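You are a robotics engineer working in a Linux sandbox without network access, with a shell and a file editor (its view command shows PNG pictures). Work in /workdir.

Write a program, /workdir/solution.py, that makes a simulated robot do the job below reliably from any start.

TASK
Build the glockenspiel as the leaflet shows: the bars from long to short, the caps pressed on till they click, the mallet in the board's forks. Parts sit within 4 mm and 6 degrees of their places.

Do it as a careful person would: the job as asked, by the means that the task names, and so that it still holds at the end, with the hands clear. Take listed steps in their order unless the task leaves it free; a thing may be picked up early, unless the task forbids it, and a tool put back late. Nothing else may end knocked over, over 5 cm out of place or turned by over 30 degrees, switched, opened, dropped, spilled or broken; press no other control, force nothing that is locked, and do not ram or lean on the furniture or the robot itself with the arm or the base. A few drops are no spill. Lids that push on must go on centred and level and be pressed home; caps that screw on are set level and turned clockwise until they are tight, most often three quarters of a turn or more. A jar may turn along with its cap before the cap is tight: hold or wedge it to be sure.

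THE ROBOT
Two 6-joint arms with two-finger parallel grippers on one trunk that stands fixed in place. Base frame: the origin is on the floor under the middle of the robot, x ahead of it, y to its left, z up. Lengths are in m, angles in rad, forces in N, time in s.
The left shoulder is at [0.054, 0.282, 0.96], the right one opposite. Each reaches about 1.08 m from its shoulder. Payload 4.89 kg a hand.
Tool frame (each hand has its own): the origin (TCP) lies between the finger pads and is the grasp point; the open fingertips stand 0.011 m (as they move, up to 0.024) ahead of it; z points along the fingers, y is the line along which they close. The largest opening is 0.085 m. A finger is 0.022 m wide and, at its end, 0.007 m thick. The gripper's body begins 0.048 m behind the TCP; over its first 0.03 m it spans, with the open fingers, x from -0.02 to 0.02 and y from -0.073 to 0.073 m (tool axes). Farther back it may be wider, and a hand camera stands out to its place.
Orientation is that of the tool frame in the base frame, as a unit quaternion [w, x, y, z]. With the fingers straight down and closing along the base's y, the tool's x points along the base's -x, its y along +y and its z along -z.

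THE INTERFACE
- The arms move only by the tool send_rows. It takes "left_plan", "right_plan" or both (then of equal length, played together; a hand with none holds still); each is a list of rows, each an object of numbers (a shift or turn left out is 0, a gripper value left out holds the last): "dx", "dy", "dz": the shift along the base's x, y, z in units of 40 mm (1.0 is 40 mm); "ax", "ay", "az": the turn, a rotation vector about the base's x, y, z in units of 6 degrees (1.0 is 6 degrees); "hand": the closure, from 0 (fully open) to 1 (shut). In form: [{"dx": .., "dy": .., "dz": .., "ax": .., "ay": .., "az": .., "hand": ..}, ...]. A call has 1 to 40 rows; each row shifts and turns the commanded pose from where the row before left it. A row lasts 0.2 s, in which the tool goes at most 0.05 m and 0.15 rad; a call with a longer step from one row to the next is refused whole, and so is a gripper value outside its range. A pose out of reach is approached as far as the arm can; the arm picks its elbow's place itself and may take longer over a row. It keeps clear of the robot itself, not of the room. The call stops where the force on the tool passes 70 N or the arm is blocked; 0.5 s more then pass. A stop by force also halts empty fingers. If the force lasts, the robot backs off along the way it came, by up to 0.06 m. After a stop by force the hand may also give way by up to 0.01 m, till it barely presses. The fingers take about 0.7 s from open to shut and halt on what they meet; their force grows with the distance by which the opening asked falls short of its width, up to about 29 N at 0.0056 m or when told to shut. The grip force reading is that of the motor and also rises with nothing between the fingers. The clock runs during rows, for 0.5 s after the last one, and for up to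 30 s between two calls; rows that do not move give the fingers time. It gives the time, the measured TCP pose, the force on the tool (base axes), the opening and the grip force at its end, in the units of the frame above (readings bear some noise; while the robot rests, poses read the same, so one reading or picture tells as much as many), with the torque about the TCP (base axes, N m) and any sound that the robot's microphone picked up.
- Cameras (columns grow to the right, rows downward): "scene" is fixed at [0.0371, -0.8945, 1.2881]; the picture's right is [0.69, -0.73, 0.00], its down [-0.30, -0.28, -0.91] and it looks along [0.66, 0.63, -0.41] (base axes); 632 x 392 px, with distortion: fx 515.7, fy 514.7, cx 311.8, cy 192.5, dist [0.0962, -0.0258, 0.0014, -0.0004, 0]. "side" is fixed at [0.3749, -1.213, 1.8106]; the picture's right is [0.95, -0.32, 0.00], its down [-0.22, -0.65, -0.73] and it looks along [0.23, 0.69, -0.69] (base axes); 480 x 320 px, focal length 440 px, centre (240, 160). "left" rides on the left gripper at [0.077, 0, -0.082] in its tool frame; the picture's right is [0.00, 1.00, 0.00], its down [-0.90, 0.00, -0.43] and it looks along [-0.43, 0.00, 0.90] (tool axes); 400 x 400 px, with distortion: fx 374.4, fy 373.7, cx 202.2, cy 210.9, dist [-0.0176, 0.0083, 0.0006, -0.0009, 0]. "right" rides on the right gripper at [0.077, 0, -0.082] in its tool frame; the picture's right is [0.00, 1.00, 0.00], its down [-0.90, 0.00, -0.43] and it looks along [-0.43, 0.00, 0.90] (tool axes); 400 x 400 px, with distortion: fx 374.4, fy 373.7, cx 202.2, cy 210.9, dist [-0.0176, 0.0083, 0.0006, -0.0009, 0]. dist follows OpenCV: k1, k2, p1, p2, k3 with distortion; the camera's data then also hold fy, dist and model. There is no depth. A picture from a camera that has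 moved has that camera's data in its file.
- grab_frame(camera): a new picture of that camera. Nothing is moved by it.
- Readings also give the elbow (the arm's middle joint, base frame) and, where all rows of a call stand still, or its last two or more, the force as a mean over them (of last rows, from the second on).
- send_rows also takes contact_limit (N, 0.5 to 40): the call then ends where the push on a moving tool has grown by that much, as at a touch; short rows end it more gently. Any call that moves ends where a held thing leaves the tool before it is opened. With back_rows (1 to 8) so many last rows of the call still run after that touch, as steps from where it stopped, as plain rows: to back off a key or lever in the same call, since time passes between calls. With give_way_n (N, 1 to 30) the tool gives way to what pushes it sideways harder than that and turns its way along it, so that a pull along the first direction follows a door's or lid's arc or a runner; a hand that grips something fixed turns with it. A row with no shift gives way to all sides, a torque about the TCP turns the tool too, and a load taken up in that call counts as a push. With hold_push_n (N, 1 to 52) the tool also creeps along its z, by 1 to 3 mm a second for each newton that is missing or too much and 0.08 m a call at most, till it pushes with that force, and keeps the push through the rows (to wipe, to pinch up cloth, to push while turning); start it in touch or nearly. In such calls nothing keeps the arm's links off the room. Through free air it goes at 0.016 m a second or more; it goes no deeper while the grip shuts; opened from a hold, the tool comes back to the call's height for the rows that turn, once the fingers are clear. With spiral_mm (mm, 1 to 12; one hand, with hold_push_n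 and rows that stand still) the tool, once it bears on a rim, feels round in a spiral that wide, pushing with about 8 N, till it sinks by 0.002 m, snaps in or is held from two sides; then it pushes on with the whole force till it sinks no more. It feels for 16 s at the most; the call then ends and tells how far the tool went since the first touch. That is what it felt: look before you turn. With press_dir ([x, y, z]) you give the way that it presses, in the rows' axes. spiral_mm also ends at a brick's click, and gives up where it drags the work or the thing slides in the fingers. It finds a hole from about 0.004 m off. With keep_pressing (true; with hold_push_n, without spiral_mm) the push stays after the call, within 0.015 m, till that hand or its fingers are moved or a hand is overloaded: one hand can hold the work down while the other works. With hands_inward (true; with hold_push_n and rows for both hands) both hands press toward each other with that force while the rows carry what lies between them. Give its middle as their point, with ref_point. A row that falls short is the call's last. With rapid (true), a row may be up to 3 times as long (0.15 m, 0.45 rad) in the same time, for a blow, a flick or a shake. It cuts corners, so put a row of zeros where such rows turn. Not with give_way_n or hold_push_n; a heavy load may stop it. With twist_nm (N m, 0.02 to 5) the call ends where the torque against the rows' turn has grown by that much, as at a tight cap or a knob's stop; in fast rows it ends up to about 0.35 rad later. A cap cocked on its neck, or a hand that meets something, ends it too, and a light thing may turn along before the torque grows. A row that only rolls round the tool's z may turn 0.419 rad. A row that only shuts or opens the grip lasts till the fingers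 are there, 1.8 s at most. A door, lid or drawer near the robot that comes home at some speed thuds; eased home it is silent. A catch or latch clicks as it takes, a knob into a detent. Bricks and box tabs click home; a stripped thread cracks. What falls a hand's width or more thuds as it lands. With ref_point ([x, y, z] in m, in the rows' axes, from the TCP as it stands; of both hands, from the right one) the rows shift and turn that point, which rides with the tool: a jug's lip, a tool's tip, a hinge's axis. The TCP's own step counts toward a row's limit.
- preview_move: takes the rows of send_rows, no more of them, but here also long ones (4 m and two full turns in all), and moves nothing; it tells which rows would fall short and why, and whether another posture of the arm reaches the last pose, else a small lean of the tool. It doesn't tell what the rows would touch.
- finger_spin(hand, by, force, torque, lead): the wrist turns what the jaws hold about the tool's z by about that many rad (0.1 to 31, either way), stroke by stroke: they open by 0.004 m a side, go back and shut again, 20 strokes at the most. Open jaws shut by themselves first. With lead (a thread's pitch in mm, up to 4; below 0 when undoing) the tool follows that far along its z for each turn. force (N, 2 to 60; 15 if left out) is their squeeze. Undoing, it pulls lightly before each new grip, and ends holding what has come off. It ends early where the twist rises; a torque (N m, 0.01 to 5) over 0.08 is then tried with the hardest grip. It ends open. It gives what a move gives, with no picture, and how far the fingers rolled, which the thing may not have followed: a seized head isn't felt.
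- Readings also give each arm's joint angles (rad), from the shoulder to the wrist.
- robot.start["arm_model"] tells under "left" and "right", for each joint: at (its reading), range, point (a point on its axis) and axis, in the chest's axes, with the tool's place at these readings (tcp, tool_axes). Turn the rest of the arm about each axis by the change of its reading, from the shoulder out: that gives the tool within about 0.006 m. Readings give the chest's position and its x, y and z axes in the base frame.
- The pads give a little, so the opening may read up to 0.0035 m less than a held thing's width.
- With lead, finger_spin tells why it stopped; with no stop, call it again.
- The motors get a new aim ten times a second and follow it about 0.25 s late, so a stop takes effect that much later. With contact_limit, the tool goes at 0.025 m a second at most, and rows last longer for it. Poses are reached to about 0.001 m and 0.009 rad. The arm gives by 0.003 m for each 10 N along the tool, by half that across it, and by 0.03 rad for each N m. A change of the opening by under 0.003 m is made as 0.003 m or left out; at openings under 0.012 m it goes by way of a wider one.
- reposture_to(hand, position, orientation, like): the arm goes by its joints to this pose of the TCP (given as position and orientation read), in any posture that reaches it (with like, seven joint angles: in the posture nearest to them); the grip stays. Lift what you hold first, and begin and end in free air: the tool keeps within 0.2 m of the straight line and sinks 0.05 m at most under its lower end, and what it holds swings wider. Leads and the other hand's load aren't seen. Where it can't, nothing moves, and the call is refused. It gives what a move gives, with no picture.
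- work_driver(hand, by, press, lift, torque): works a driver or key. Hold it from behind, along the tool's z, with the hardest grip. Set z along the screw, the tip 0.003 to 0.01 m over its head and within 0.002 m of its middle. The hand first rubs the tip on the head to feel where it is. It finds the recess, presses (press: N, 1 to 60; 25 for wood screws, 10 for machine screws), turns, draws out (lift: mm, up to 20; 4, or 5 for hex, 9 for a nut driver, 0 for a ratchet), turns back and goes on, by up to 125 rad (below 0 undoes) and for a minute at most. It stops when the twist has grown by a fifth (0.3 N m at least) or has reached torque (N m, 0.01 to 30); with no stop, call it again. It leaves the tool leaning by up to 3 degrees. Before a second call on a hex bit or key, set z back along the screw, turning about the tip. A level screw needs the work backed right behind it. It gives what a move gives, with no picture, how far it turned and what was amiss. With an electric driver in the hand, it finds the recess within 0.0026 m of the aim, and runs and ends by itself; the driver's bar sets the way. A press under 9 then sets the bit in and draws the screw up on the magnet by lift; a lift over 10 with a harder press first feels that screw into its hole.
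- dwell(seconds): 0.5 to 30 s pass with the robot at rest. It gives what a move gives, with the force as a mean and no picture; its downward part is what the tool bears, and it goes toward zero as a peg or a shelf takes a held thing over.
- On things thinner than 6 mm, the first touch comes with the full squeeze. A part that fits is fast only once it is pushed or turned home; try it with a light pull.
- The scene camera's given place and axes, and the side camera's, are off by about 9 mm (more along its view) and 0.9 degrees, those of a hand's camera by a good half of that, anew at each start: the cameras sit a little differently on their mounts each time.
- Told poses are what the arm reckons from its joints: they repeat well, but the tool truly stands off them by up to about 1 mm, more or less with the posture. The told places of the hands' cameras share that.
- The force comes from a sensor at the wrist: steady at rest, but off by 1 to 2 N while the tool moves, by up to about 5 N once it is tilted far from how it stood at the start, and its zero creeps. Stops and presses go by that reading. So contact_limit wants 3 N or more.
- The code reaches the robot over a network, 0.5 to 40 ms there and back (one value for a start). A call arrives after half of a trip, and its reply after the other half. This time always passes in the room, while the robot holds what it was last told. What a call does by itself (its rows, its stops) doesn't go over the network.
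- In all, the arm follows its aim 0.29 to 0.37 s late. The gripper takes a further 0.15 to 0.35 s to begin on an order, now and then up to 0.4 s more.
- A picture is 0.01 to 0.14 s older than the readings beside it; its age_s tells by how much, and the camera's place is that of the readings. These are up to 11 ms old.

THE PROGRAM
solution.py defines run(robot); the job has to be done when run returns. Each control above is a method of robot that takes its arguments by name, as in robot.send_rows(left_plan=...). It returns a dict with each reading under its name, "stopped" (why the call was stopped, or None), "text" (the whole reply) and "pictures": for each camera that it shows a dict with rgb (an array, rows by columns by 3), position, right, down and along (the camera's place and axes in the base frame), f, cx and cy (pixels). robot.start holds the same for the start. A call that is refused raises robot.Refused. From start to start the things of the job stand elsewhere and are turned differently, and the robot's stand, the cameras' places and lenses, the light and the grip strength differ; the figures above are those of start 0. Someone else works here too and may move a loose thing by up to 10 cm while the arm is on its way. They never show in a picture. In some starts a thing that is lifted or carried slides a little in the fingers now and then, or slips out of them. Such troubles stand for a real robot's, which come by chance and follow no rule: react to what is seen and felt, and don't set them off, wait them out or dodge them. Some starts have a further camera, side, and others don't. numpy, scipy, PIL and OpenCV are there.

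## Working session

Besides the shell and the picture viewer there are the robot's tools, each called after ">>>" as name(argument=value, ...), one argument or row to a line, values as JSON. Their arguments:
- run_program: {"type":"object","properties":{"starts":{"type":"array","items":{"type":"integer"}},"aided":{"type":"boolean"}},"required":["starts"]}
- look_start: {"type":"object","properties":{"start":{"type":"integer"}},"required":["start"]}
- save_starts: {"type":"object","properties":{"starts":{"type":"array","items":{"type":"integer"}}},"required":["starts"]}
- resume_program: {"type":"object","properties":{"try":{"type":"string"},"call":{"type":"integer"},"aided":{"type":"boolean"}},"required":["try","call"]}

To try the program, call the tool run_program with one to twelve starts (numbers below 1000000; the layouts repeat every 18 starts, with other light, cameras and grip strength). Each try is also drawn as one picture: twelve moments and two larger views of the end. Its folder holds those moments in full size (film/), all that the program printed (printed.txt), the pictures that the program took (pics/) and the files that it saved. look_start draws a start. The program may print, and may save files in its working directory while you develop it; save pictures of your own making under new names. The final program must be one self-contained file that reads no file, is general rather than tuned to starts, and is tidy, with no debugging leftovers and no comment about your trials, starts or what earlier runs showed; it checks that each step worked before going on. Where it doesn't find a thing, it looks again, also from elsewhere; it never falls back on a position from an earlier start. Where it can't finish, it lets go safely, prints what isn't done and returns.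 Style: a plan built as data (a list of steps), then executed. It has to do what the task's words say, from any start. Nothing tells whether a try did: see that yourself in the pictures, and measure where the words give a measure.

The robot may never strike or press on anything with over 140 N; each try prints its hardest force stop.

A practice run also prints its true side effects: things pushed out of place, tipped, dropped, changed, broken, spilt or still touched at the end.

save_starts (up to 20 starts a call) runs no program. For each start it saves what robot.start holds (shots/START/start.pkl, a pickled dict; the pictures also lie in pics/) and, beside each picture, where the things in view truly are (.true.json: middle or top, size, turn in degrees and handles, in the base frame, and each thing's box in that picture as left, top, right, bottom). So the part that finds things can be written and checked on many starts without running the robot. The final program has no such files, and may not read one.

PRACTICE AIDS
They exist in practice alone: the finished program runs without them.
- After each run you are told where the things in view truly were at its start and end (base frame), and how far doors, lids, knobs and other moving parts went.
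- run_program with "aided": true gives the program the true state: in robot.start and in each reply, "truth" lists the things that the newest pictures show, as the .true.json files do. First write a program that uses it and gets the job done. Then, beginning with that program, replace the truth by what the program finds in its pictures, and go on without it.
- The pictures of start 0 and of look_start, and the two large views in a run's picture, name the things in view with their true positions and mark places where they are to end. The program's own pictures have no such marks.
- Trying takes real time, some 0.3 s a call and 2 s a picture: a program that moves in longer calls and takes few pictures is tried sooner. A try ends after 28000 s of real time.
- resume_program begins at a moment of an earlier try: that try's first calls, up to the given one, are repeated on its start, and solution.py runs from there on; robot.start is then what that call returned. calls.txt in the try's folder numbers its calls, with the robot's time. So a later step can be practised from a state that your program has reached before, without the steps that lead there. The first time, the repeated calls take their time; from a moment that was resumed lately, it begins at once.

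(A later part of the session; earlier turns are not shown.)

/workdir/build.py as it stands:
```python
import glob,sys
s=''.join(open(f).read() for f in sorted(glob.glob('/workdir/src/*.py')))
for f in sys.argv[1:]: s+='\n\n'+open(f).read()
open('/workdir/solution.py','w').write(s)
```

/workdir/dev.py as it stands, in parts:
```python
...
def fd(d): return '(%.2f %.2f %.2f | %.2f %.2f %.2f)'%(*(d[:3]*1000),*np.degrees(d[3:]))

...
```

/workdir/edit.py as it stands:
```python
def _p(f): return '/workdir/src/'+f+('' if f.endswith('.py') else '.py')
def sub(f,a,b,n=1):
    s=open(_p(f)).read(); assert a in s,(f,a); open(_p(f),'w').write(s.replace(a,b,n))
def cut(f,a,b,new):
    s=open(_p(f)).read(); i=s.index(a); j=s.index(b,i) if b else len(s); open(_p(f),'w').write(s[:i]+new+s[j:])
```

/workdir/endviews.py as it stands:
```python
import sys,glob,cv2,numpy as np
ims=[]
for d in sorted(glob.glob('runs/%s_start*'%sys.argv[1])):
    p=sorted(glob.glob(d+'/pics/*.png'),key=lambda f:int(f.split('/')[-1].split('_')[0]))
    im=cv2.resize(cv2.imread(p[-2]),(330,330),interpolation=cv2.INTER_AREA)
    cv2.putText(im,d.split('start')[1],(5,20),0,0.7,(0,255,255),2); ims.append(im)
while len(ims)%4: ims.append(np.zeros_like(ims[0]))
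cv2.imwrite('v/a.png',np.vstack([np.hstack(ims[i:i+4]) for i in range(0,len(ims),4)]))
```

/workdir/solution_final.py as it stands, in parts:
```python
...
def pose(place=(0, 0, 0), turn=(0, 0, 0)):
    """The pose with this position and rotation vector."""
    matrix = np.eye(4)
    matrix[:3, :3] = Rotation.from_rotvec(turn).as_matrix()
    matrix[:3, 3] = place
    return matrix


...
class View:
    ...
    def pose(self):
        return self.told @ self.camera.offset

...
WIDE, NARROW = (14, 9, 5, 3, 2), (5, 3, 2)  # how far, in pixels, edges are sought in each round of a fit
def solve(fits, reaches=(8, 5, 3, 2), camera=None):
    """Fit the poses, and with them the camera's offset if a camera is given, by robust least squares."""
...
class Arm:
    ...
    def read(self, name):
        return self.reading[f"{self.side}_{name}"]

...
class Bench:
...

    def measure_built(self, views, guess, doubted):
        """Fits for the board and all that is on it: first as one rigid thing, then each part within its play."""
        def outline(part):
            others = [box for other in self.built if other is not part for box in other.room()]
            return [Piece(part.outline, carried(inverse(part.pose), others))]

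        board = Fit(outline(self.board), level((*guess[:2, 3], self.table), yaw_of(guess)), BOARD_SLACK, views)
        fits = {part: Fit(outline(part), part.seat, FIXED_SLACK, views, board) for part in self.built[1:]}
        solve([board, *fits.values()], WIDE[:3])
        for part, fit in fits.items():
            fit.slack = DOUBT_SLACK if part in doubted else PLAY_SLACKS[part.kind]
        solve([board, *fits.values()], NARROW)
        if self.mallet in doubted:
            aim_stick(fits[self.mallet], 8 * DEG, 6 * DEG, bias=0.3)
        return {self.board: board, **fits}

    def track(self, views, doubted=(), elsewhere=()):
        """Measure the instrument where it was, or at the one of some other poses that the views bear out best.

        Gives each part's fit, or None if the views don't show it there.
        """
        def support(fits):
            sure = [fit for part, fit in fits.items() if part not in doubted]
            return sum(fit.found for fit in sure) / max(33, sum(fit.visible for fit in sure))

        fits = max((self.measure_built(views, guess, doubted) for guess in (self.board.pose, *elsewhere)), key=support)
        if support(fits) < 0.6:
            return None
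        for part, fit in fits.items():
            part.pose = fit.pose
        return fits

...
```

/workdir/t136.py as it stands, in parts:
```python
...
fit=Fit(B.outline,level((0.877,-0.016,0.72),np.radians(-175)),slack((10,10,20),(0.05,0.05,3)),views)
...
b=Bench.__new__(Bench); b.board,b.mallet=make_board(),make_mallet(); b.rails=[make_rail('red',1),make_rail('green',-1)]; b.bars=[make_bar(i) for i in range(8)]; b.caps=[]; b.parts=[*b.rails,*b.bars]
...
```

```bash
cd /workdir && grep -n "measure_built" src/*.py && python3 - <<'EOF'
from edit import sub
sub('g_bench.py','def measure_built(self, views, guess, doubted):','def measure_built(self, views, guess, reaches, doubted):')
sub('g_bench.py','        solve([board, *fits.values()], WIDE[:3])\n','        solve([board, *fits.values()], reaches)\n')
sub('g_bench.py','''        fits = max((self.measure_built(views, guess, doubted) for guess in (self.board.pose, *elsewhere)), key=support)
''','''        # A wide search can settle on the wrong edges where a sheen hides the right ones, so a narrow one competes.
        guesses = [(self.board.pose, NARROW[:2]), *((guess, WIDE[:3]) for guess in (self.board.pose, *elsewhere))]
        fits = max((self.measure_built(views, guess, reaches, doubted) for guess, reaches in guesses), key=support)
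''')
EOF
python3 build.py && diff solution_final.py solution.py; python3 -m py_compile solution.py && awk 'length>120' solution.py | wc -l; cat > t138.py <<'EOF'
exec(open('t136.py').read().split("for vs in")[0])
import time
for vs in([v1],[v1,v2],[v2]):
    b.board.pose=fit.pose
    for p in b.parts[:4]: p.pose=fit.pose@p.seat
    t=time.process_time(); fits=b.track(vs)
    print(len(vs),'sup %.2f'%(sum(f.found for f in fits.values())/sum(f.visible for f in fits.values())),fd(fits[b.board].off),'%.2fs'%(time.process_time()-t))
EOF
python3 t138.py
```

```text
src/g_bench.py:407:    def measure_built(self, views, guess, doubted):
src/g_bench.py:432:        fits = max((self.measure_built(views, guess, doubted) for guess in (self.board.pose, *elsewhere)), key=support)
1885c1885
<     def measure_built(self, views, guess, doubted):
---
>     def measure_built(self, views, guess, reaches, doubted):
1893c1893
<         solve([board, *fits.values()], WIDE[:3])
---
>         solve([board, *fits.values()], reaches)
1910c1910,1912
<         fits = max((self.measure_built(views, guess, doubted) for guess in (self.board.pose, *elsewhere)), key=support)
---
>         # A wide search can settle on the wrong edges where a sheen hides the right ones, so a narrow one competes.
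>         guesses = [(self.board.pose, NARROW[:2]), *((guess, WIDE[:3]) for guess in (self.board.pose, *elsewhere))]
>         fits = max((self.measure_built(views, guess, reaches, doubted) for guess, reaches in guesses), key=support)
0
(876.0 -16.3 718.4 | yaw -174.99 tilt 0.06) 0.9677291056408286 [0.9774775 0.983871  1.0426357]
212 held (925.2 -31.7 799.6 | yaw -84.93 tilt 3.59) 0.98
215 held (929.4 -30.0 772.0 | yaw -84.53 tilt 0.16) 1.00
1 sup 0.94 (-0.60 0.15 0.16 | 0.00 -0.03 -0.08) 0.32s
2 sup 0.95 (-0.46 -0.20 0.54 | -0.04 -0.06 -0.14) 0.57s
1 sup 0.96 (-0.51 0.34 0.42 | 0.06 -0.04 -0.06) 0.27s
```

>>> run_program(
  starts=[279,297],
)

```text
start 279: the program ran to its end; ended at 969 s after 586 calls; force stops 0; side effects: none; picture: runs/076_start279/film.png
truly, at the start (base frame, m): glockenspiel board middle [0.877, -0.016, 0.735], turned -175.0 degrees; red felted rail middle [0.861, -0.215, 0.739], turned -8.0 degrees; green felted rail middle [0.773, -0.334, 0.736], turned 172.0 degrees; red bar middle [0.716, 0.308, 0.734], turned -101.0 degrees; orange bar middle [0.948, 0.232, 0.734], turned -110.0 degrees; yellow bar middle [0.695, 0.2, 0.734], turned -101.0 degrees; green bar middle [0.985, 0.336, 0.734], turned -110.0 degrees; teal bar middle [0.929, 0.181, 0.734], turned -110.0 degrees; blue bar middle [0.727, 0.362, 0.734], turned -101.0 degrees; purple bar middle [0.966, 0.284, 0.734], turned -110.0 degrees; pink bar middle [0.705, 0.254, 0.734], turned -101.0 degrees; mallet middle [0.656, -0.082, 0.741], turned -79.0 degrees; pin cap middle [0.773, -0.453, 0.726], turned -102.0 degrees; pin cap middle [0.802, -0.492, 0.726], turned 155.0 degrees; pin cap middle [0.74, -0.477, 0.726], turned -15.0 degrees; pin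 cap middle [0.946, -0.416, 0.726], turned 98.0 degrees
truly, at the end (base frame, m): glockenspiel board middle [0.878, -0.016, 0.735], turned -175.0 degrees; red felted rail middle [0.884, -0.071, 0.748], turned 2.0 degrees; green felted rail middle [0.877, 0.003, 0.745], turned -172.0 degrees; red bar middle [0.991, -0.023, 0.753], turned -176.0 degrees; orange bar middle [0.96, -0.026, 0.753], turned -175.0 degrees; yellow bar middle [0.929, -0.029, 0.753], turned -175.0 degrees; green bar middle [0.897, -0.032, 0.753], turned -175.0 degrees; teal bar middle [0.865, -0.035, 0.753], turned -175.0 degrees; blue bar middle [0.833, -0.037, 0.753], turned -175.0 degrees; purple bar middle [0.8, -0.04, 0.753], turned -175.0 degrees; pink bar middle [0.769, -0.043, 0.753], turned -175.0 degrees; mallet middle [0.87, 0.079, 0.746], turned -175.0 degrees; pin cap middle [0.9, -0.07, 0.763], turned -67.0 degrees; pin cap middle [0.804, -0.073, 0.763], turned 174.0 degrees; pin cap middle [0.836, -0.072, 0.763], turned 6.0 degrees; pin cap middle [0.996, -0.067, 0.763], turned 119.0 degrees
Trying to fit the green rail: the green rail isn't in the hand.
Trying to fit the yellow bar: it slipped out of the fingers.
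Trying to fit the blue bar: it slipped out of the fingers.

start 297: the program ran to its end; ended at 794 s after 496 calls; force stops 0; side effects: none; picture: runs/076_start297/film.png
truly, at the start (base frame, m): glockenspiel board middle [0.877, -0.016, 0.735], turned -175.0 degrees; red felted rail middle [0.861, -0.215, 0.739], turned -8.0 degrees; green felted rail middle [0.773, -0.334, 0.736], turned 172.0 degrees; red bar middle [0.716, 0.308, 0.734], turned -101.0 degrees; orange bar middle [0.948, 0.232, 0.734], turned -110.0 degrees; yellow bar middle [0.695, 0.2, 0.734], turned -101.0 degrees; green bar middle [0.985, 0.336, 0.734], turned -110.0 degrees; teal bar middle [0.929, 0.181, 0.734], turned -110.0 degrees; blue bar middle [0.727, 0.362, 0.734], turned -101.0 degrees; purple bar middle [0.966, 0.284, 0.734], turned -110.0 degrees; pink bar middle [0.705, 0.254, 0.734], turned -101.0 degrees; mallet middle [0.656, -0.082, 0.741], turned -79.0 degrees; pin cap middle [0.773, -0.453, 0.726], turned -102.0 degrees; pin cap middle [0.802, -0.492, 0.726], turned 155.0 degrees; pin cap middle [0.74, -0.477, 0.726], turned -15.0 degrees; pin cap middle [0.946, -0.416, 0.726], turned 98.0 degrees
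truly, at the end (base frame, m): glockenspiel board middle [0.877, -0.016, 0.735], turned -175.0 degrees; red felted rail middle [0.882, -0.071, 0.748], turned 2.0 degrees; green felted rail middle [0.876, 0.004, 0.745], turned -172.0 degrees; red bar middle [0.991, -0.024, 0.753], turned -176.0 degrees; orange bar middle [0.959, -0.027, 0.753], turned -176.0 degrees; yellow bar middle [0.928, -0.029, 0.753], turned -175.0 degrees; green bar middle [0.895, -0.032, 0.753], turned -175.0 degrees; teal bar middle [0.863, -0.035, 0.753], turned -175.0 degrees; blue bar middle [0.832, -0.037, 0.753], turned -175.0 degrees; purple bar middle [0.799, -0.04, 0.753], turned -175.0 degrees; pink bar middle [0.767, -0.043, 0.753], turned -175.0 degrees; mallet middle [0.87, 0.078, 0.746], turned -175.0 degrees; pin cap middle [0.898, -0.071, 0.763], turned -67.0 degrees; pin cap middle [0.802, -0.074, 0.763], turned 174.0 degrees; pin cap middle [0.834, -0.073, 0.763], turned 5.0 degrees; pin cap middle [0.994, -0.068, 0.763], turned 144.0 degrees
Trying to fit the red bar's cap: the fingers didn't shut on the red bar's cap.
```

```bash
cd /workdir && cp solution.py solution_final2.py && cp -r src src_bak_ctx14
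```

```text
(no output)
```

>>> run_program(
  starts=[289,290,291,292,293,294,295,296,298,299],
)

```text
start 289: the program ran to its end; ended at 752 s after 460 calls; force stops 0; side effects: none; picture: runs/077_start289/film.png
truly, at the start (base frame, m): glockenspiel board middle [0.801, 0.017, 0.735], turned -85.0 degrees; red felted rail middle [0.739, -0.225, 0.739], turned -3.0 degrees; green felted rail middle [0.845, -0.268, 0.736], turned 2.0 degrees; red bar middle [0.674, 0.379, 0.734], turned -101.0 degrees; orange bar middle [0.844, 0.321, 0.734], turned -118.0 degrees; yellow bar middle [0.654, 0.271, 0.734], turned -101.0 degrees; green bar middle [0.895, 0.418, 0.734], turned -118.0 degrees; teal bar middle [0.819, 0.272, 0.734], turned -118.0 degrees; blue bar middle [0.685, 0.433, 0.734], turned -101.0 degrees; purple bar middle [0.87, 0.369, 0.734], turned -118.0 degrees; pink bar middle [0.664, 0.325, 0.734], turned -101.0 degrees; mallet middle [0.623, 0.0, 0.741], turned -86.0 degrees; pin cap middle [0.79, -0.182, 0.726], turned 96.0 degrees; pin cap middle [0.777, -0.342, 0.726], turned -106.0 degrees; pin cap middle [0.96, -0.37, 0.726], turned 145.0 degrees; pin cap middle [0.821, -0.364, 0.726], turned 6.0 degrees
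truly, at the end (base frame, m): glockenspiel board middle [0.802, 0.017, 0.735], turned -85.0 degrees; red felted rail middle [0.858, 0.021, 0.748], turned 91.0 degrees; green felted rail middle [0.782, 0.015, 0.745], turned 98.0 degrees; red bar middle [0.811, 0.131, 0.753], turned -86.0 degrees; orange bar middle [0.814, 0.099, 0.753], turned -86.0 degrees; yellow bar middle [0.817, 0.067, 0.753], turned -86.0 degrees; green bar middle [0.819, 0.034, 0.753], turned -86.0 degrees; teal bar middle [0.821, 0.002, 0.753], turned -86.0 degrees; blue bar middle [0.824, -0.03, 0.753], turned -86.0 degrees; purple bar middle [0.827, -0.061, 0.753], turned -86.0 degrees; pink bar middle [0.829, -0.093, 0.753], turned -86.0 degrees; mallet middle [0.707, 0.009, 0.746], turned -85.0 degrees; pin cap middle [0.855, 0.133, 0.763], turned 117.0 degrees; pin cap middle [0.858, 0.037, 0.763], turned -56.0 degrees; pin cap middle [0.86, -0.06, 0.763], turned -166.0 degrees; pin cap middle [0.858, 0.005, 0.763], turned 56.0 degrees

start 290: the program ran to its end; ended at 727 s after 471 calls; force stops 0; side effects: none; picture: runs/077_start290/film.png
truly, at the start (base frame, m): glockenspiel board middle [0.83, -0.084, 0.735], turned -89.0 degrees; red felted rail middle [0.614, -0.215, 0.739], turned -90.0 degrees; green felted rail middle [0.898, -0.358, 0.736], turned -173.0 degrees; red bar middle [0.712, 0.246, 0.734], turned -85.0 degrees; orange bar middle [0.913, 0.195, 0.734], turned -98.0 degrees; yellow bar middle [0.721, 0.136, 0.734], turned -85.0 degrees; green bar middle [0.928, 0.304, 0.734], turned -98.0 degrees; teal bar middle [0.905, 0.14, 0.734], turned -98.0 degrees; blue bar middle [0.708, 0.301, 0.734], turned -85.0 degrees; purple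 bar middle [0.92, 0.249, 0.734], turned -98.0 degrees; pink bar middle [0.716, 0.191, 0.734], turned -85.0 degrees; mallet middle [0.666, -0.065, 0.741], turned -89.0 degrees; pin cap middle [0.889, -0.482, 0.726], turned 106.0 degrees; pin cap middle [0.768, -0.456, 0.726], turned -71.0 degrees; pin cap middle [0.726, -0.472, 0.726], turned 75.0 degrees; pin cap middle [0.82, -0.27, 0.726], turned 24.0 degrees
truly, at the end (base frame, m): glockenspiel board middle [0.832, -0.083, 0.735], turned -89.0 degrees; red felted rail middle [0.888, -0.081, 0.748], turned -92.0 degrees; green felted rail middle [0.812, -0.084, 0.745], turned -85.0 degrees; red bar middle [0.848, 0.031, 0.753], turned -88.0 degrees; orange bar middle [0.849, -0.002, 0.753], turned -89.0 degrees; yellow bar middle [0.849, -0.034, 0.753], turned -89.0 degrees; green bar middle [0.85, -0.066, 0.753], turned -88.0 degrees; teal bar middle [0.851, -0.099, 0.753], turned -89.0 degrees; blue bar middle [0.852, -0.13, 0.753], turned -88.0 degrees; purple bar middle [0.852, -0.162, 0.753], turned -89.0 degrees; pink bar middle [0.853, -0.195, 0.753], turned -89.0 degrees; mallet middle [0.737, -0.085, 0.746], turned -88.0 degrees; pin cap middle [0.886, -0.129, 0.763], turned 164.0 degrees; pin cap middle [0.887, -0.097, 0.763], turned -9.0 degrees; pin cap middle [0.885, -0.161, 0.763], turned 135.0 degrees; pin cap middle [0.889, -0.033, 0.763], turned 57.0 degrees

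start 291: the program ran to its end; ended at 784 s after 475 calls; force stops 0; side effects: none; picture: runs/077_start291/film.png
truly, at the start (base frame, m): glockenspiel board middle [0.876, 0.009, 0.735], turned -96.0 degrees; red felted rail middle [0.829, -0.195, 0.739], turned -2.0 degrees; green felted rail middle [0.829, -0.28, 0.736], turned -3.0 degrees; red bar middle [0.722, 0.372, 0.734], turned -91.0 degrees; orange bar middle [0.936, 0.301, 0.734], turned -82.0 degrees; yellow bar middle [0.721, 0.262, 0.734], turned -91.0 degrees; green bar middle [0.92, 0.409, 0.734], turned -82.0 degrees; teal bar middle [0.944, 0.246, 0.734], turned -82.0 degrees; blue bar middle [0.723, 0.427, 0.734], turned -91.0 degrees; purple bar middle [0.928, 0.355, 0.734], turned -82.0 degrees; pink bar middle [0.722, 0.317, 0.734], turned -91.0 degrees; mallet middle [0.641, -0.063, 0.741], turned -92.0 degrees; pin cap middle [0.826, -0.364, 0.726], turned -106.0 degrees; pin cap middle [0.68, -0.343, 0.726], turned -58.0 degrees; pin cap middle [0.632, -0.232, 0.726], turned 86.0 degrees; pin cap middle [0.717, -0.36, 0.726], turned 79.0 degrees
truly, at the end (base frame, m): glockenspiel board middle [0.877, 0.009, 0.735], turned -96.0 degrees; red felted rail middle [0.933, 0.004, 0.748], turned 81.0 degrees; green felted rail middle [0.858, 0.011, 0.745], turned 88.0 degrees; red bar middle [0.907, 0.118, 0.753], turned -96.0 degrees; orange bar middle [0.904, 0.087, 0.753], turned -95.0 degrees; yellow bar middle [0.901, 0.055, 0.753], turned -95.0 degrees; green bar middle [0.898, 0.023, 0.753], turned -95.0 degrees; teal bar middle [0.895, -0.009, 0.753], turned -95.0 degrees; blue bar middle [0.891, -0.041, 0.753], turned -95.0 degrees; purple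 bar middle [0.888, -0.072, 0.753], turned -95.0 degrees; pink bar middle [0.884, -0.104, 0.753], turned -95.0 degrees; mallet middle [0.783, 0.019, 0.746], turned -95.0 degrees; pin cap middle [0.936, 0.02, 0.763], turned -67.0 degrees; pin cap middle [0.92, -0.075, 0.763], turned -19.0 degrees; pin cap middle [0.941, 0.051, 0.763], turned 85.0 degrees; pin cap middle [0.926, -0.044, 0.763], turned 118.0 degrees

start 292: the program ran to its end; ended at 767 s after 462 calls; force stops 0; side effects: none; picture: runs/077_start292/film.png
truly, at the start (base frame, m): glockenspiel board middle [0.856, -0.088, 0.735], turned 90.0 degrees; red felted rail middle [0.821, -0.284, 0.739], turned 2.0 degrees; green felted rail middle [0.965, -0.393, 0.736], turned -1.0 degrees; red bar middle [0.732, 0.267, 0.734], turned -90.0 degrees; orange bar middle [0.924, 0.18, 0.734], turned -109.0 degrees; yellow bar middle [0.731, 0.157, 0.734], turned -90.0 degrees; green bar middle [0.96, 0.284, 0.734], turned -109.0 degrees; teal bar middle [0.906, 0.128, 0.734], turned -109.0 degrees; blue bar middle [0.732, 0.322, 0.734], turned -90.0 degrees; purple bar middle [0.942, 0.232, 0.734], turned -109.0 degrees; pink bar middle [0.731, 0.212, 0.734], turned -90.0 degrees; mallet middle [0.679, -0.019, 0.741], turned -74.0 degrees; pin cap middle [0.668, -0.334, 0.726], turned -75.0 degrees; pin cap middle [0.789, -0.383, 0.726], turned -106.0 degrees; pin cap middle [0.832, -0.428, 0.726], turned 32.0 degrees; pin cap middle [0.694, -0.187, 0.726], turned -60.0 degrees
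truly, at the end (base frame, m): glockenspiel board middle [0.857, -0.087, 0.735], turned 90.0 degrees; red felted rail middle [0.802, -0.088, 0.748], turned 87.0 degrees; green felted rail middle [0.876, -0.088, 0.745], turned 94.0 degrees; red bar middle [0.839, -0.201, 0.753], turned -90.0 degrees; orange bar middle [0.839, -0.168, 0.753], turned -90.0 degrees; yellow bar middle [0.839, -0.136, 0.753], turned -90.0 degrees; green bar middle [0.839, -0.104, 0.753], turned -90.0 degrees; teal bar middle [0.839, -0.072, 0.753], turned -90.0 degrees; blue bar middle [0.838, -0.04, 0.753], turned -90.0 degrees; purple bar middle [0.838, -0.008, 0.753], turned -90.0 degrees; pink bar middle [0.838, 0.025, 0.753], turned -90.0 degrees; mallet middle [0.952, -0.088, 0.746], turned 91.0 degrees; pin cap middle [0.798, -0.168, 0.763], turned -30.0 degrees; pin cap middle [0.8, -0.136, 0.763], turned -61.0 degrees; pin cap middle [0.803, -0.072, 0.763], turned 122.0 degrees; pin cap middle [0.797, -0.2, 0.763], turned -45.0 degrees

start 293: the program ran to its end; ended at 808 s after 503 calls; force stops 0; side effects: none; picture: runs/077_start293/film.png
truly, at the start (base frame, m): glockenspiel board middle [0.79, -0.095, 0.735], turned -96.0 degrees; red felted rail middle [0.743, -0.314, 0.739], turned 0.0 degrees; green felted rail middle [0.728, -0.385, 0.736], turned 0.0 degrees; red bar middle [0.66, 0.23, 0.734], turned -88.0 degrees; orange bar middle [0.91, 0.205, 0.734], turned -123.0 degrees; yellow bar middle [0.664, 0.121, 0.734], turned -88.0 degrees; green bar middle [0.969, 0.297, 0.734], turned -123.0 degrees; teal bar middle [0.88, 0.159, 0.734], turned -123.0 degrees; blue bar middle [0.658, 0.285, 0.734], turned -88.0 degrees; purple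 bar middle [0.939, 0.251, 0.734], turned -123.0 degrees; pink bar middle [0.662, 0.175, 0.734], turned -88.0 degrees; mallet middle [0.608, -0.099, 0.741], turned -99.0 degrees; pin cap middle [0.567, -0.325, 0.726], turned -17.0 degrees; pin cap middle [0.92, -0.48, 0.726], turned 178.0 degrees; pin cap middle [0.94, -0.301, 0.726], turned 146.0 degrees; pin cap middle [0.779, -0.484, 0.726], turned 89.0 degrees
truly, at the end (base frame, m): glockenspiel board middle [0.792, -0.095, 0.735], turned -96.0 degrees; red felted rail middle [0.848, -0.1, 0.748], turned 81.0 degrees; green felted rail middle [0.772, -0.093, 0.745], turned 87.0 degrees; red bar middle [0.822, 0.014, 0.753], turned -95.0 degrees; orange bar middle [0.819, -0.017, 0.753], turned -95.0 degrees; yellow bar middle [0.815, -0.048, 0.753], turned -95.0 degrees; green bar middle [0.811, -0.08, 0.753], turned -95.0 degrees; teal bar middle [0.808, -0.112, 0.753], turned -95.0 degrees; blue bar middle [0.805, -0.144, 0.753], turned -95.0 degrees; purple bar middle [0.802, -0.176, 0.753], turned -95.0 degrees; pink bar middle [0.798, -0.208, 0.753], turned -95.0 degrees; mallet middle [0.697, -0.085, 0.746], turned -95.0 degrees; pin cap middle [0.85, -0.084, 0.763], turned 22.0 degrees; pin cap middle [0.845, -0.116, 0.763], turned -128.0 degrees; pin cap middle [0.861, -0.021, 0.763], turned -145.0 degrees; pin cap middle [0.84, -0.147, 0.763], turned 144.0 degrees
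Trying to fit the red bar's cap: the fingers didn't shut on the red bar's cap.

start 294: the program ran to its end; ended at 880 s after 536 calls; force stops 0; side effects: none; picture: runs/077_start294/film.png
truly, at the start (base frame, m): glockenspiel board middle [0.79, 0.06, 0.735], turned -92.0 degrees; red felted rail middle [0.727, -0.158, 0.739], turned 0.0 degrees; green felted rail middle [0.872, -0.389, 0.736], turned 166.0 degrees; red bar middle [0.646, 0.395, 0.734], turned -89.0 degrees; orange bar middle [0.825, 0.354, 0.734], turned -88.0 degrees; yellow bar middle [0.649, 0.285, 0.734], turned -89.0 degrees; green bar middle [0.821, 0.464, 0.734], turned -88.0 degrees; teal bar middle [0.827, 0.299, 0.734], turned -88.0 degrees; blue bar middle [0.645, 0.45, 0.734], turned -89.0 degrees; purple bar middle [0.823, 0.409, 0.734], turned -88.0 degrees; pink bar middle [0.648, 0.34, 0.734], turned -89.0 degrees; mallet middle [0.6, 0.061, 0.741], turned -92.0 degrees; pin cap middle [1.002, -0.291, 0.726], turned 132.0 degrees; pin cap middle [0.698, -0.327, 0.726], turned 36.0 degrees; pin cap middle [0.645, -0.238, 0.726], turned 114.0 degrees; pin cap middle [0.935, -0.177, 0.726], turned -14.0 degrees
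truly, at the end (base frame, m): glockenspiel board middle [0.791, 0.06, 0.735], turned -92.0 degrees; red felted rail middle [0.847, 0.057, 0.748], turned -96.0 degrees; green felted rail middle [0.772, 0.061, 0.745], turned -89.0 degrees; red bar middle [0.815, 0.172, 0.753], turned -93.0 degrees; orange bar middle [0.813, 0.139, 0.753], turned -93.0 degrees; yellow bar middle [0.812, 0.107, 0.753], turned -93.0 degrees; green bar middle [0.81, 0.076, 0.753], turned -93.0 degrees; teal bar middle [0.809, 0.043, 0.753], turned -93.0 degrees; blue bar middle [0.808, 0.012, 0.753], turned -93.0 degrees; purple bar middle [0.807, -0.021, 0.753], turned -93.0 degrees; pink bar middle [0.805, -0.053, 0.753], turned -92.0 degrees; mallet middle [0.696, 0.064, 0.746], turned -92.0 degrees; pin cap middle [0.839, -0.023, 0.763], turned -170.0 degrees; pin cap middle [0.836, -0.055, 0.763], turned 79.0 degrees; pin cap middle [0.842, 0.009, 0.763], turned 171.0 degrees; pin cap middle [0.852, 0.105, 0.763], turned 29.0 degrees
Trying to fit the blue bar's cap: it slipped out of the fingers.

start 295: the program ran to its end; ended at 760 s after 458 calls; force stops 0; side effects: none; picture: runs/077_start295/film.png
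truly, at the start (base frame, m): glockenspiel board middle [0.791, -0.004, 0.735], turned -91.0 degrees; red felted rail middle [0.736, -0.21, 0.739], turned 2.0 degrees; green felted rail middle [0.765, -0.262, 0.736], turned 0.0 degrees; red bar middle [0.678, 0.302, 0.734], turned -87.0 degrees; orange bar middle [0.856, 0.303, 0.734], turned -89.0 degrees; yellow bar middle [0.684, 0.192, 0.734], turned -87.0 degrees; green bar middle [0.853, 0.413, 0.734], turned -89.0 degrees; teal bar middle [0.857, 0.248, 0.734], turned -89.0 degrees; blue bar middle [0.675, 0.357, 0.734], turned -87.0 degrees; purple bar middle [0.854, 0.358, 0.734], turned -89.0 degrees; pink bar middle [0.681, 0.247, 0.734], turned -87.0 degrees; mallet middle [0.594, 0.025, 0.741], turned -95.0 degrees; pin cap middle [0.784, -0.342, 0.726], turned 5.0 degrees; pin cap middle [0.635, -0.348, 0.726], turned -167.0 degrees; pin cap middle [0.878, -0.314, 0.726], turned -30.0 degrees; pin cap middle [0.953, -0.25, 0.726], turned -89.0 degrees
truly, at the end (base frame, m): glockenspiel board middle [0.793, -0.004, 0.735], turned -91.0 degrees; red felted rail middle [0.849, -0.004, 0.748], turned 86.0 degrees; green felted rail middle [0.773, -0.003, 0.745], turned 92.0 degrees; red bar middle [0.813, 0.109, 0.753], turned -91.0 degrees; orange bar middle [0.811, 0.076, 0.753], turned -91.0 degrees; yellow bar middle [0.812, 0.045, 0.753], turned -91.0 degrees; green bar middle [0.812, 0.013, 0.753], turned -91.0 degrees; teal bar middle [0.811, -0.019, 0.753], turned -91.0 degrees; blue bar middle [0.811, -0.051, 0.753], turned -91.0 degrees; purple bar middle [0.81, -0.083, 0.753], turned -91.0 degrees; pink bar middle [0.809, -0.116, 0.753], turned -91.0 degrees; mallet middle [0.698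, -0.002, 0.746], turned -91.0 degrees; pin cap middle [0.843, -0.084, 0.763], turned 50.0 degrees; pin cap middle [0.841, -0.116, 0.763], turned -123.0 degrees; pin cap middle [0.848, -0.02, 0.763], turned 22.0 degrees; pin cap middle [0.85, 0.012, 0.763], turned -15.0 degrees

start 296: the program ran to its end; ended at 742 s after 476 calls; force stops 0; side effects: none; picture: runs/077_start296/film.png
truly, at the start (base frame, m): glockenspiel board middle [0.837, 0.064, 0.735], turned -88.0 degrees; red felted rail middle [0.796, -0.376, 0.739], turned -1.0 degrees; green felted rail middle [0.821, -0.261, 0.736], turned -4.0 degrees; red bar middle [0.706, 0.38, 0.734], turned -89.0 degrees; orange bar middle [0.918, 0.352, 0.734], turned -91.0 degrees; yellow bar middle [0.709, 0.271, 0.734], turned -89.0 degrees; green bar middle [0.92, 0.462, 0.734], turned -91.0 degrees; teal bar middle [0.916, 0.297, 0.734], turned -91.0 degrees; blue bar middle [0.705, 0.435, 0.734], turned -89.0 degrees; purple bar middle [0.919, 0.407, 0.734], turned -91.0 degrees; pink bar middle [0.708, 0.326, 0.734], turned -89.0 degrees; mallet middle [0.648, 0.04, 0.741], turned -84.0 degrees; pin cap middle [0.874, -0.174, 0.726], turned -97.0 degrees; pin cap middle [0.713, -0.17, 0.726], turned -50.0 degrees; pin cap middle [0.758, -0.171, 0.726], turned 31.0 degrees; pin cap middle [0.703, -0.135, 0.726], turned 85.0 degrees
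truly, at the end (base frame, m): glockenspiel board middle [0.838, 0.064, 0.735], turned -88.0 degrees; red felted rail middle [0.894, 0.066, 0.748], turned 88.0 degrees; green felted rail middle [0.819, 0.064, 0.745], turned 95.0 degrees; red bar middle [0.854, 0.178, 0.753], turned -88.0 degrees; orange bar middle [0.855, 0.145, 0.753], turned -88.0 degrees; yellow bar middle [0.855, 0.114, 0.753], turned -88.0 degrees; green bar middle [0.856, 0.081, 0.753], turned -88.0 degrees; teal bar middle [0.858, 0.05, 0.753], turned -89.0 degrees; blue bar middle [0.858, 0.018, 0.753], turned -89.0 degrees; purple bar middle [0.859, -0.015, 0.753], turned -88.0 degrees; pink bar middle [0.86, -0.047, 0.753], turned -88.0 degrees; mallet middle [0.744, 0.062, 0.746], turned -88.0 degrees; pin cap middle [0.896, 0.146, 0.763], turned -92.0 degrees; pin cap middle [0.894, 0.05, 0.763], turned -77.0 degrees; pin cap middle [0.895, 0.082, 0.763], turned 3.0 degrees; pin cap middle [0.895, 0.114, 0.763], turned 42.0 degrees

start 298: the program ran to its end; ended at 952 s after 591 calls; force stops 0; side effects: none; picture: runs/077_start298/film.png
truly, at the start (base frame, m): glockenspiel board middle [0.803, -0.112, 0.735], turned -92.0 degrees; red felted rail middle [0.78, -0.318, 0.739], turned 2.0 degrees; green felted rail middle [0.715, -0.392, 0.736], turned 3.0 degrees; red bar middle [0.668, 0.207, 0.734], turned -88.0 degrees; orange bar middle [0.879, 0.198, 0.734], turned -111.0 degrees; yellow bar middle [0.671, 0.097, 0.734], turned -88.0 degrees; green bar middle [0.919, 0.3, 0.734], turned -111.0 degrees; teal bar middle [0.859, 0.147, 0.734], turned -111.0 degrees; blue bar middle [0.666, 0.262, 0.734], turned -88.0 degrees; purple bar middle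 [0.899, 0.249, 0.734], turned -111.0 degrees; pink bar middle [0.669, 0.152, 0.734], turned -88.0 degrees; mallet middle [0.61, -0.083, 0.741], turned -91.0 degrees; pin cap middle [0.651, -0.23, 0.726], turned 166.0 degrees; pin cap middle [0.604, -0.236, 0.726], turned 96.0 degrees; pin cap middle [0.905, -0.389, 0.726], turned 164.0 degrees; pin cap middle [0.595, -0.299, 0.726], turned 177.0 degrees
truly, at the end (base frame, m): glockenspiel board middle [0.804, -0.112, 0.735], turned -92.0 degrees; red felted rail middle [0.861, -0.113, 0.748], turned 85.0 degrees; green felted rail middle [0.784, -0.111, 0.745], turned 92.0 degrees; red bar middle [0.826, 0.001, 0.753], turned -92.0 degrees; orange bar middle [0.825, -0.032, 0.753], turned -91.0 degrees; yellow bar middle [0.824, -0.064, 0.753], turned -92.0 degrees; green bar middle [0.823, -0.095, 0.753], turned -92.0 degrees; teal bar middle [0.822, -0.128, 0.753], turned -92.0 degrees; blue bar middle [0.821, -0.16, 0.753], turned -92.0 degrees; purple bar middle [0.82, -0.191, 0.753], turned -92.0 degrees; pink bar middle [0.819, -0.224, 0.753], turned -92.0 degrees; mallet middle [0.71, -0.108, 0.746], turned -92.0 degrees; pin cap middle [0.868, -0.033, 0.763], turned -154.0 degrees; pin cap middle [0.87, -0.001, 0.763], turned 80.0 degrees; pin cap middle [0.865, -0.065, 0.763], turned -152.0 degrees; pin cap middle [0.859, -0.129, 0.763], turned -141.0 degrees
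Trying to fit the green bar: it slipped out of the fingers.
Trying to fit the purple bar: the purple bar doesn't lie in the hand as it should.
Trying to fit the purple bar: it slipped out of the fingers.
Trying to fit the red bar's cap: the fingers didn't shut on the red bar's cap.

start 299: the program ran to its end; ended at 765 s after 487 calls; force stops 0; side effects: none; picture: runs/077_start299/film.png
truly, at the start (base frame, m): glockenspiel board middle [0.813, 0.015, 0.735], turned -86.0 degrees; red felted rail middle [0.84, -0.196, 0.739], turned 175.0 degrees; green felted rail middle [0.764, -0.283, 0.736], turned 176.0 degrees; red bar middle [0.674, 0.335, 0.734], turned -91.0 degrees; orange bar middle [0.879, 0.273, 0.734], turned -91.0 degrees; yellow bar middle [0.671, 0.225, 0.734], turned -91.0 degrees; green bar middle [0.881, 0.383, 0.734], turned -91.0 degrees; teal bar middle [0.878, 0.218, 0.734], turned -91.0 degrees; blue bar middle [0.675, 0.39, 0.734], turned -91.0 degrees; purple bar middle [0.88, 0.328, 0.734], turned -91.0 degrees; pink bar middle [0.672, 0.28, 0.734], turned -91.0 degrees; mallet middle [0.623, 0.078, 0.741], turned -94.0 degrees; pin cap middle [0.697, -0.412, 0.726], turned -131.0 degrees; pin cap middle [0.626, -0.155, 0.726], turned 69.0 degrees; pin cap middle [0.877, -0.385, 0.726], turned -3.0 degrees; pin cap middle [0.633, -0.102, 0.726], turned 26.0 degrees
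truly, at the end (base frame, m): glockenspiel board middle [0.815, 0.015, 0.735], turned -86.0 degrees; red felted rail middle [0.871, 0.019, 0.748], turned -90.0 degrees; green felted rail middle [0.795, 0.014, 0.745], turned -83.0 degrees; red bar middle [0.826, 0.129, 0.753], turned -87.0 degrees; orange bar middle [0.828, 0.097, 0.753], turned -86.0 degrees; yellow bar middle [0.831, 0.065, 0.753], turned -87.0 degrees; green bar middle [0.832, 0.033, 0.753], turned -87.0 degrees; teal bar middle [0.834, 0.002, 0.753], turned -87.0 degrees; blue bar middle [0.837, -0.031, 0.753], turned -86.0 degrees; purple bar middle [0.838, -0.062, 0.753], turned -86.0 degrees; pink bar middle [0.84, -0.095, 0.753], turned -87.0 degrees; mallet middle [0.72, 0.009, 0.746], turned -86.0 degrees; pin cap middle [0.871, -0.029, 0.763], turned -67.0 degrees; pin cap middle [0.871, 0.099, 0.763], turned 28.0 degrees; pin cap middle [0.871, 0.035, 0.763], turned 61.0 degrees; pin cap middle [0.87, 0.131, 0.763], turned 14.0 degrees
```

```bash
cd /workdir && python3 endviews.py 076 && cp v/a.png v/a076.png && python3 endviews.py 077 && cp v/a.png v/a077.png && cmp solution.py solution_final2.py && cmp solution.py runs/077_start299/solution.py && echo same; grep -n "open(\|pickle\|truth\|np.load\|imwrite\|\.save(" solution.py; grep -n "^import\|^from" solution.py; for d in runs/076_* runs/077_*; do echo $d clicks $(grep -ci click $d/calls.txt) thuds $(grep -ci thud $d/calls.txt); done; grep -n "def press" -A32 solution.py
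```

```text
same
6:from copy import copy
7:from dataclasses import dataclass, field
8:from functools import cached_property
9:from itertools import product
11:import cv2
12:import numpy as np
13:from scipy.spatial import ConvexHull
14:from scipy.spatial.transform import Rotation
runs/076_start279 clicks 0 thuds 0
runs/076_start297 clicks 0 thuds 0
runs/077_start289 clicks 0 thuds 0
runs/077_start290 clicks 0 thuds 0
runs/077_start291 clicks 0 thuds 0
runs/077_start292 clicks 0 thuds 0
runs/077_start293 clicks 0 thuds 0
runs/077_start294 clicks 0 thuds 0
runs/077_start295 clicks 0 thuds 0
runs/077_start296 clicks 0 thuds 0
runs/077_start298 clicks 0 thuds 0
runs/077_start299 clicks 0 thuds 0
2166:    def press(self, cap):
2167-        """Press a cap home. It has to have clicked by then, since it was taken."""
2168-        self.fit(cap)
2169-        arm = self.touch(cap.middle + CAP_MIDDLE, cap)
2170-        arm.send([{}] * 8, hold_push_n=CAP_PUSH, press_dir=DOWN)
2171-        arm.move(raised(arm.tool, 40 * MM), pace=0.5)
2172-        if not any(arm.snapped for arm in self.bench.arms):
2173-            raise Trouble(f"the {cap.name} didn't click")
2174-
2175-    def review(self):
2176-        """Look over the whole instrument; the rails, now covered, are judged by the bars on them."""
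2177-        bench, centre = self.bench, self.bench.board.pose[:3, 3] + BARS_TOP * MM * UP
2178-        shown = [part for part in bench.parts if part.kind != "rail"]
2179-        views = bench.tour(bench.nearer_arm(centre), SEAT_LOOKS, centre)
2180-        fits = bench.track(views, doubted=shown)
2181-        amiss = [part.name for part in shown if not (fits and sits_right(part, fits[part]))]
2182-        if amiss:
2183-            raise Trouble("not seen in place: " + ", ".join(amiss))
2184-
2185-    # ------------------------------------------------------------ after a mishap
2186-
2187-    def retrieve(self, cap):
2188-        """Find a cap, and work on it till it stands on its hole where it can be taken."""
2189-        bench = self.bench
2190-        for _ in range(7):
2191-            if cap.pose is None or not bench.examine(cap):
2192-                bench.search(cap, self.left_at)
2193-            if bench.stands_upright(cap) and plan_grasp(cap, bench.goal(cap), bench.arms, bench.room(without=cap)):
2194-                return
2195-            if grasp := self.turning_grasp(cap):
2196-                self.approach(grasp)
2197-                self.grab(grasp)
2198-                self.turn_over()
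```

View /workdir/v/a077.png

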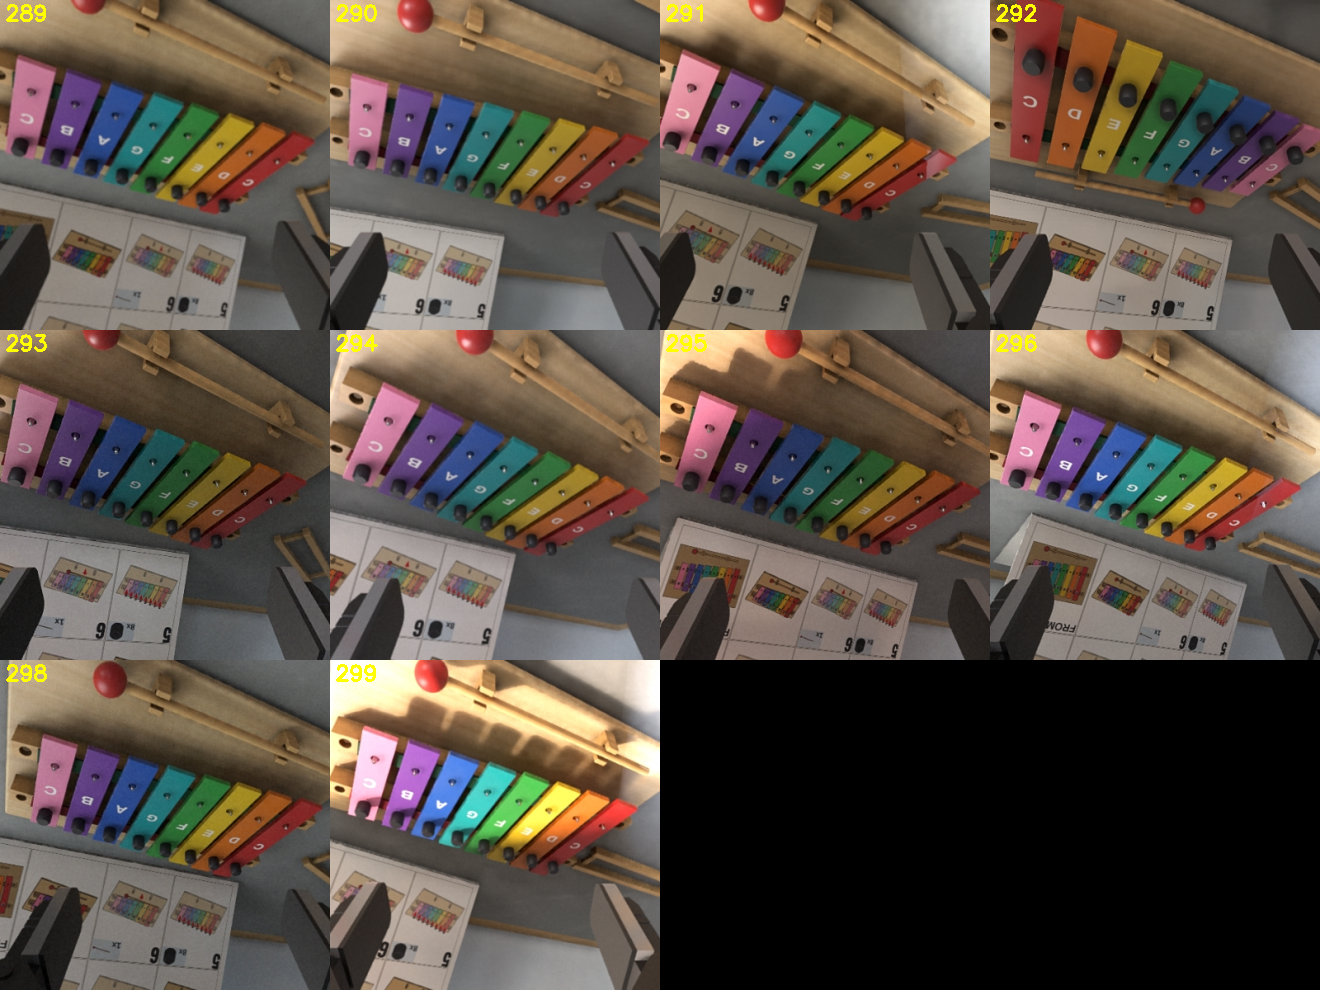

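View /workdir/v/a076.png

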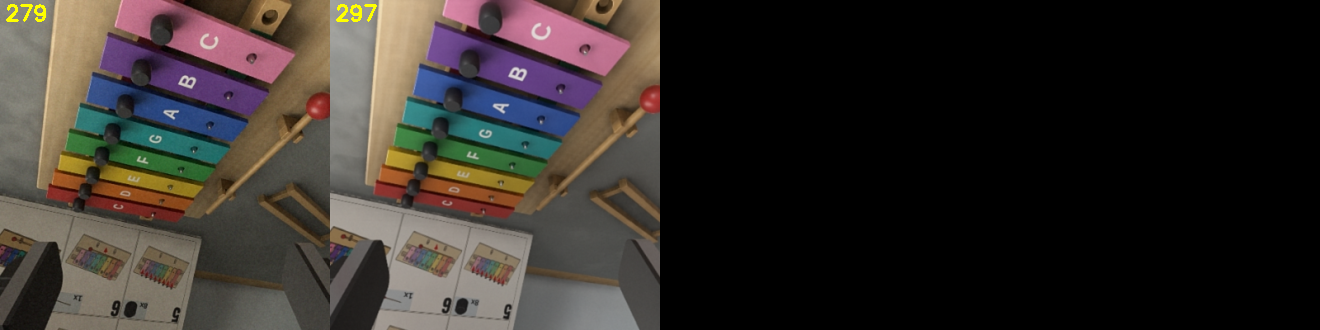

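```bash
cd /workdir && head -5 runs/077_start298/calls.txt; grep -n "snapped" solution.py; tail -n +1 runs/076_*/printed.txt runs/077_*/printed.txt
```

```text
1 2.9 s send_rows
2 5.4 s send_rows
3 5.4 s grab_frame
4 9.2 s send_rows
5 9.2 s grab_frame
1075:        self.snapped = self.bumped = False
1115:            self.snapped |= any(sound in str(self.reading.get("heard")) for sound in ("snap", "click"))
2118:            return arm.snapped or (self.holding() and aside < 4.5 * MM and up < 6 * MM)
2147:            arm.snapped = False
2172:        if not any(arm.snapped for arm in self.bench.arms):
==> runs/076_start279/printed.txt <==
Trying to fit the green rail: the green rail isn't in the hand.
Trying to fit the yellow bar: it slipped out of the fingers.
Trying to fit the blue bar: it slipped out of the fingers.

==> runs/076_start297/printed.txt <==
Trying to fit the red bar's cap: the fingers didn't shut on the red bar's cap.

==> runs/077_start289/printed.txt <==

==> runs/077_start290/printed.txt <==

==> runs/077_start291/printed.txt <==

==> runs/077_start292/printed.txt <==

==> runs/077_start293/printed.txt <==
Trying to fit the red bar's cap: the fingers didn't shut on the red bar's cap.

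==> runs/077_start294/printed.txt <==
Trying to fit the blue bar's cap: it slipped out of the fingers.

==> runs/077_start295/printed.txt <==

==> runs/077_start296/printed.txt <==

==> runs/077_start298/printed.txt <==
Trying to fit the green bar: it slipped out of the fingers.
Trying to fit the purple bar: the purple bar doesn't lie in the hand as it should.
Trying to fit the purple bar: it slipped out of the fingers.
Trying to fit the red bar's cap: the fingers didn't shut on the red bar's cap.

==> runs/077_start299/printed.txt <==
```

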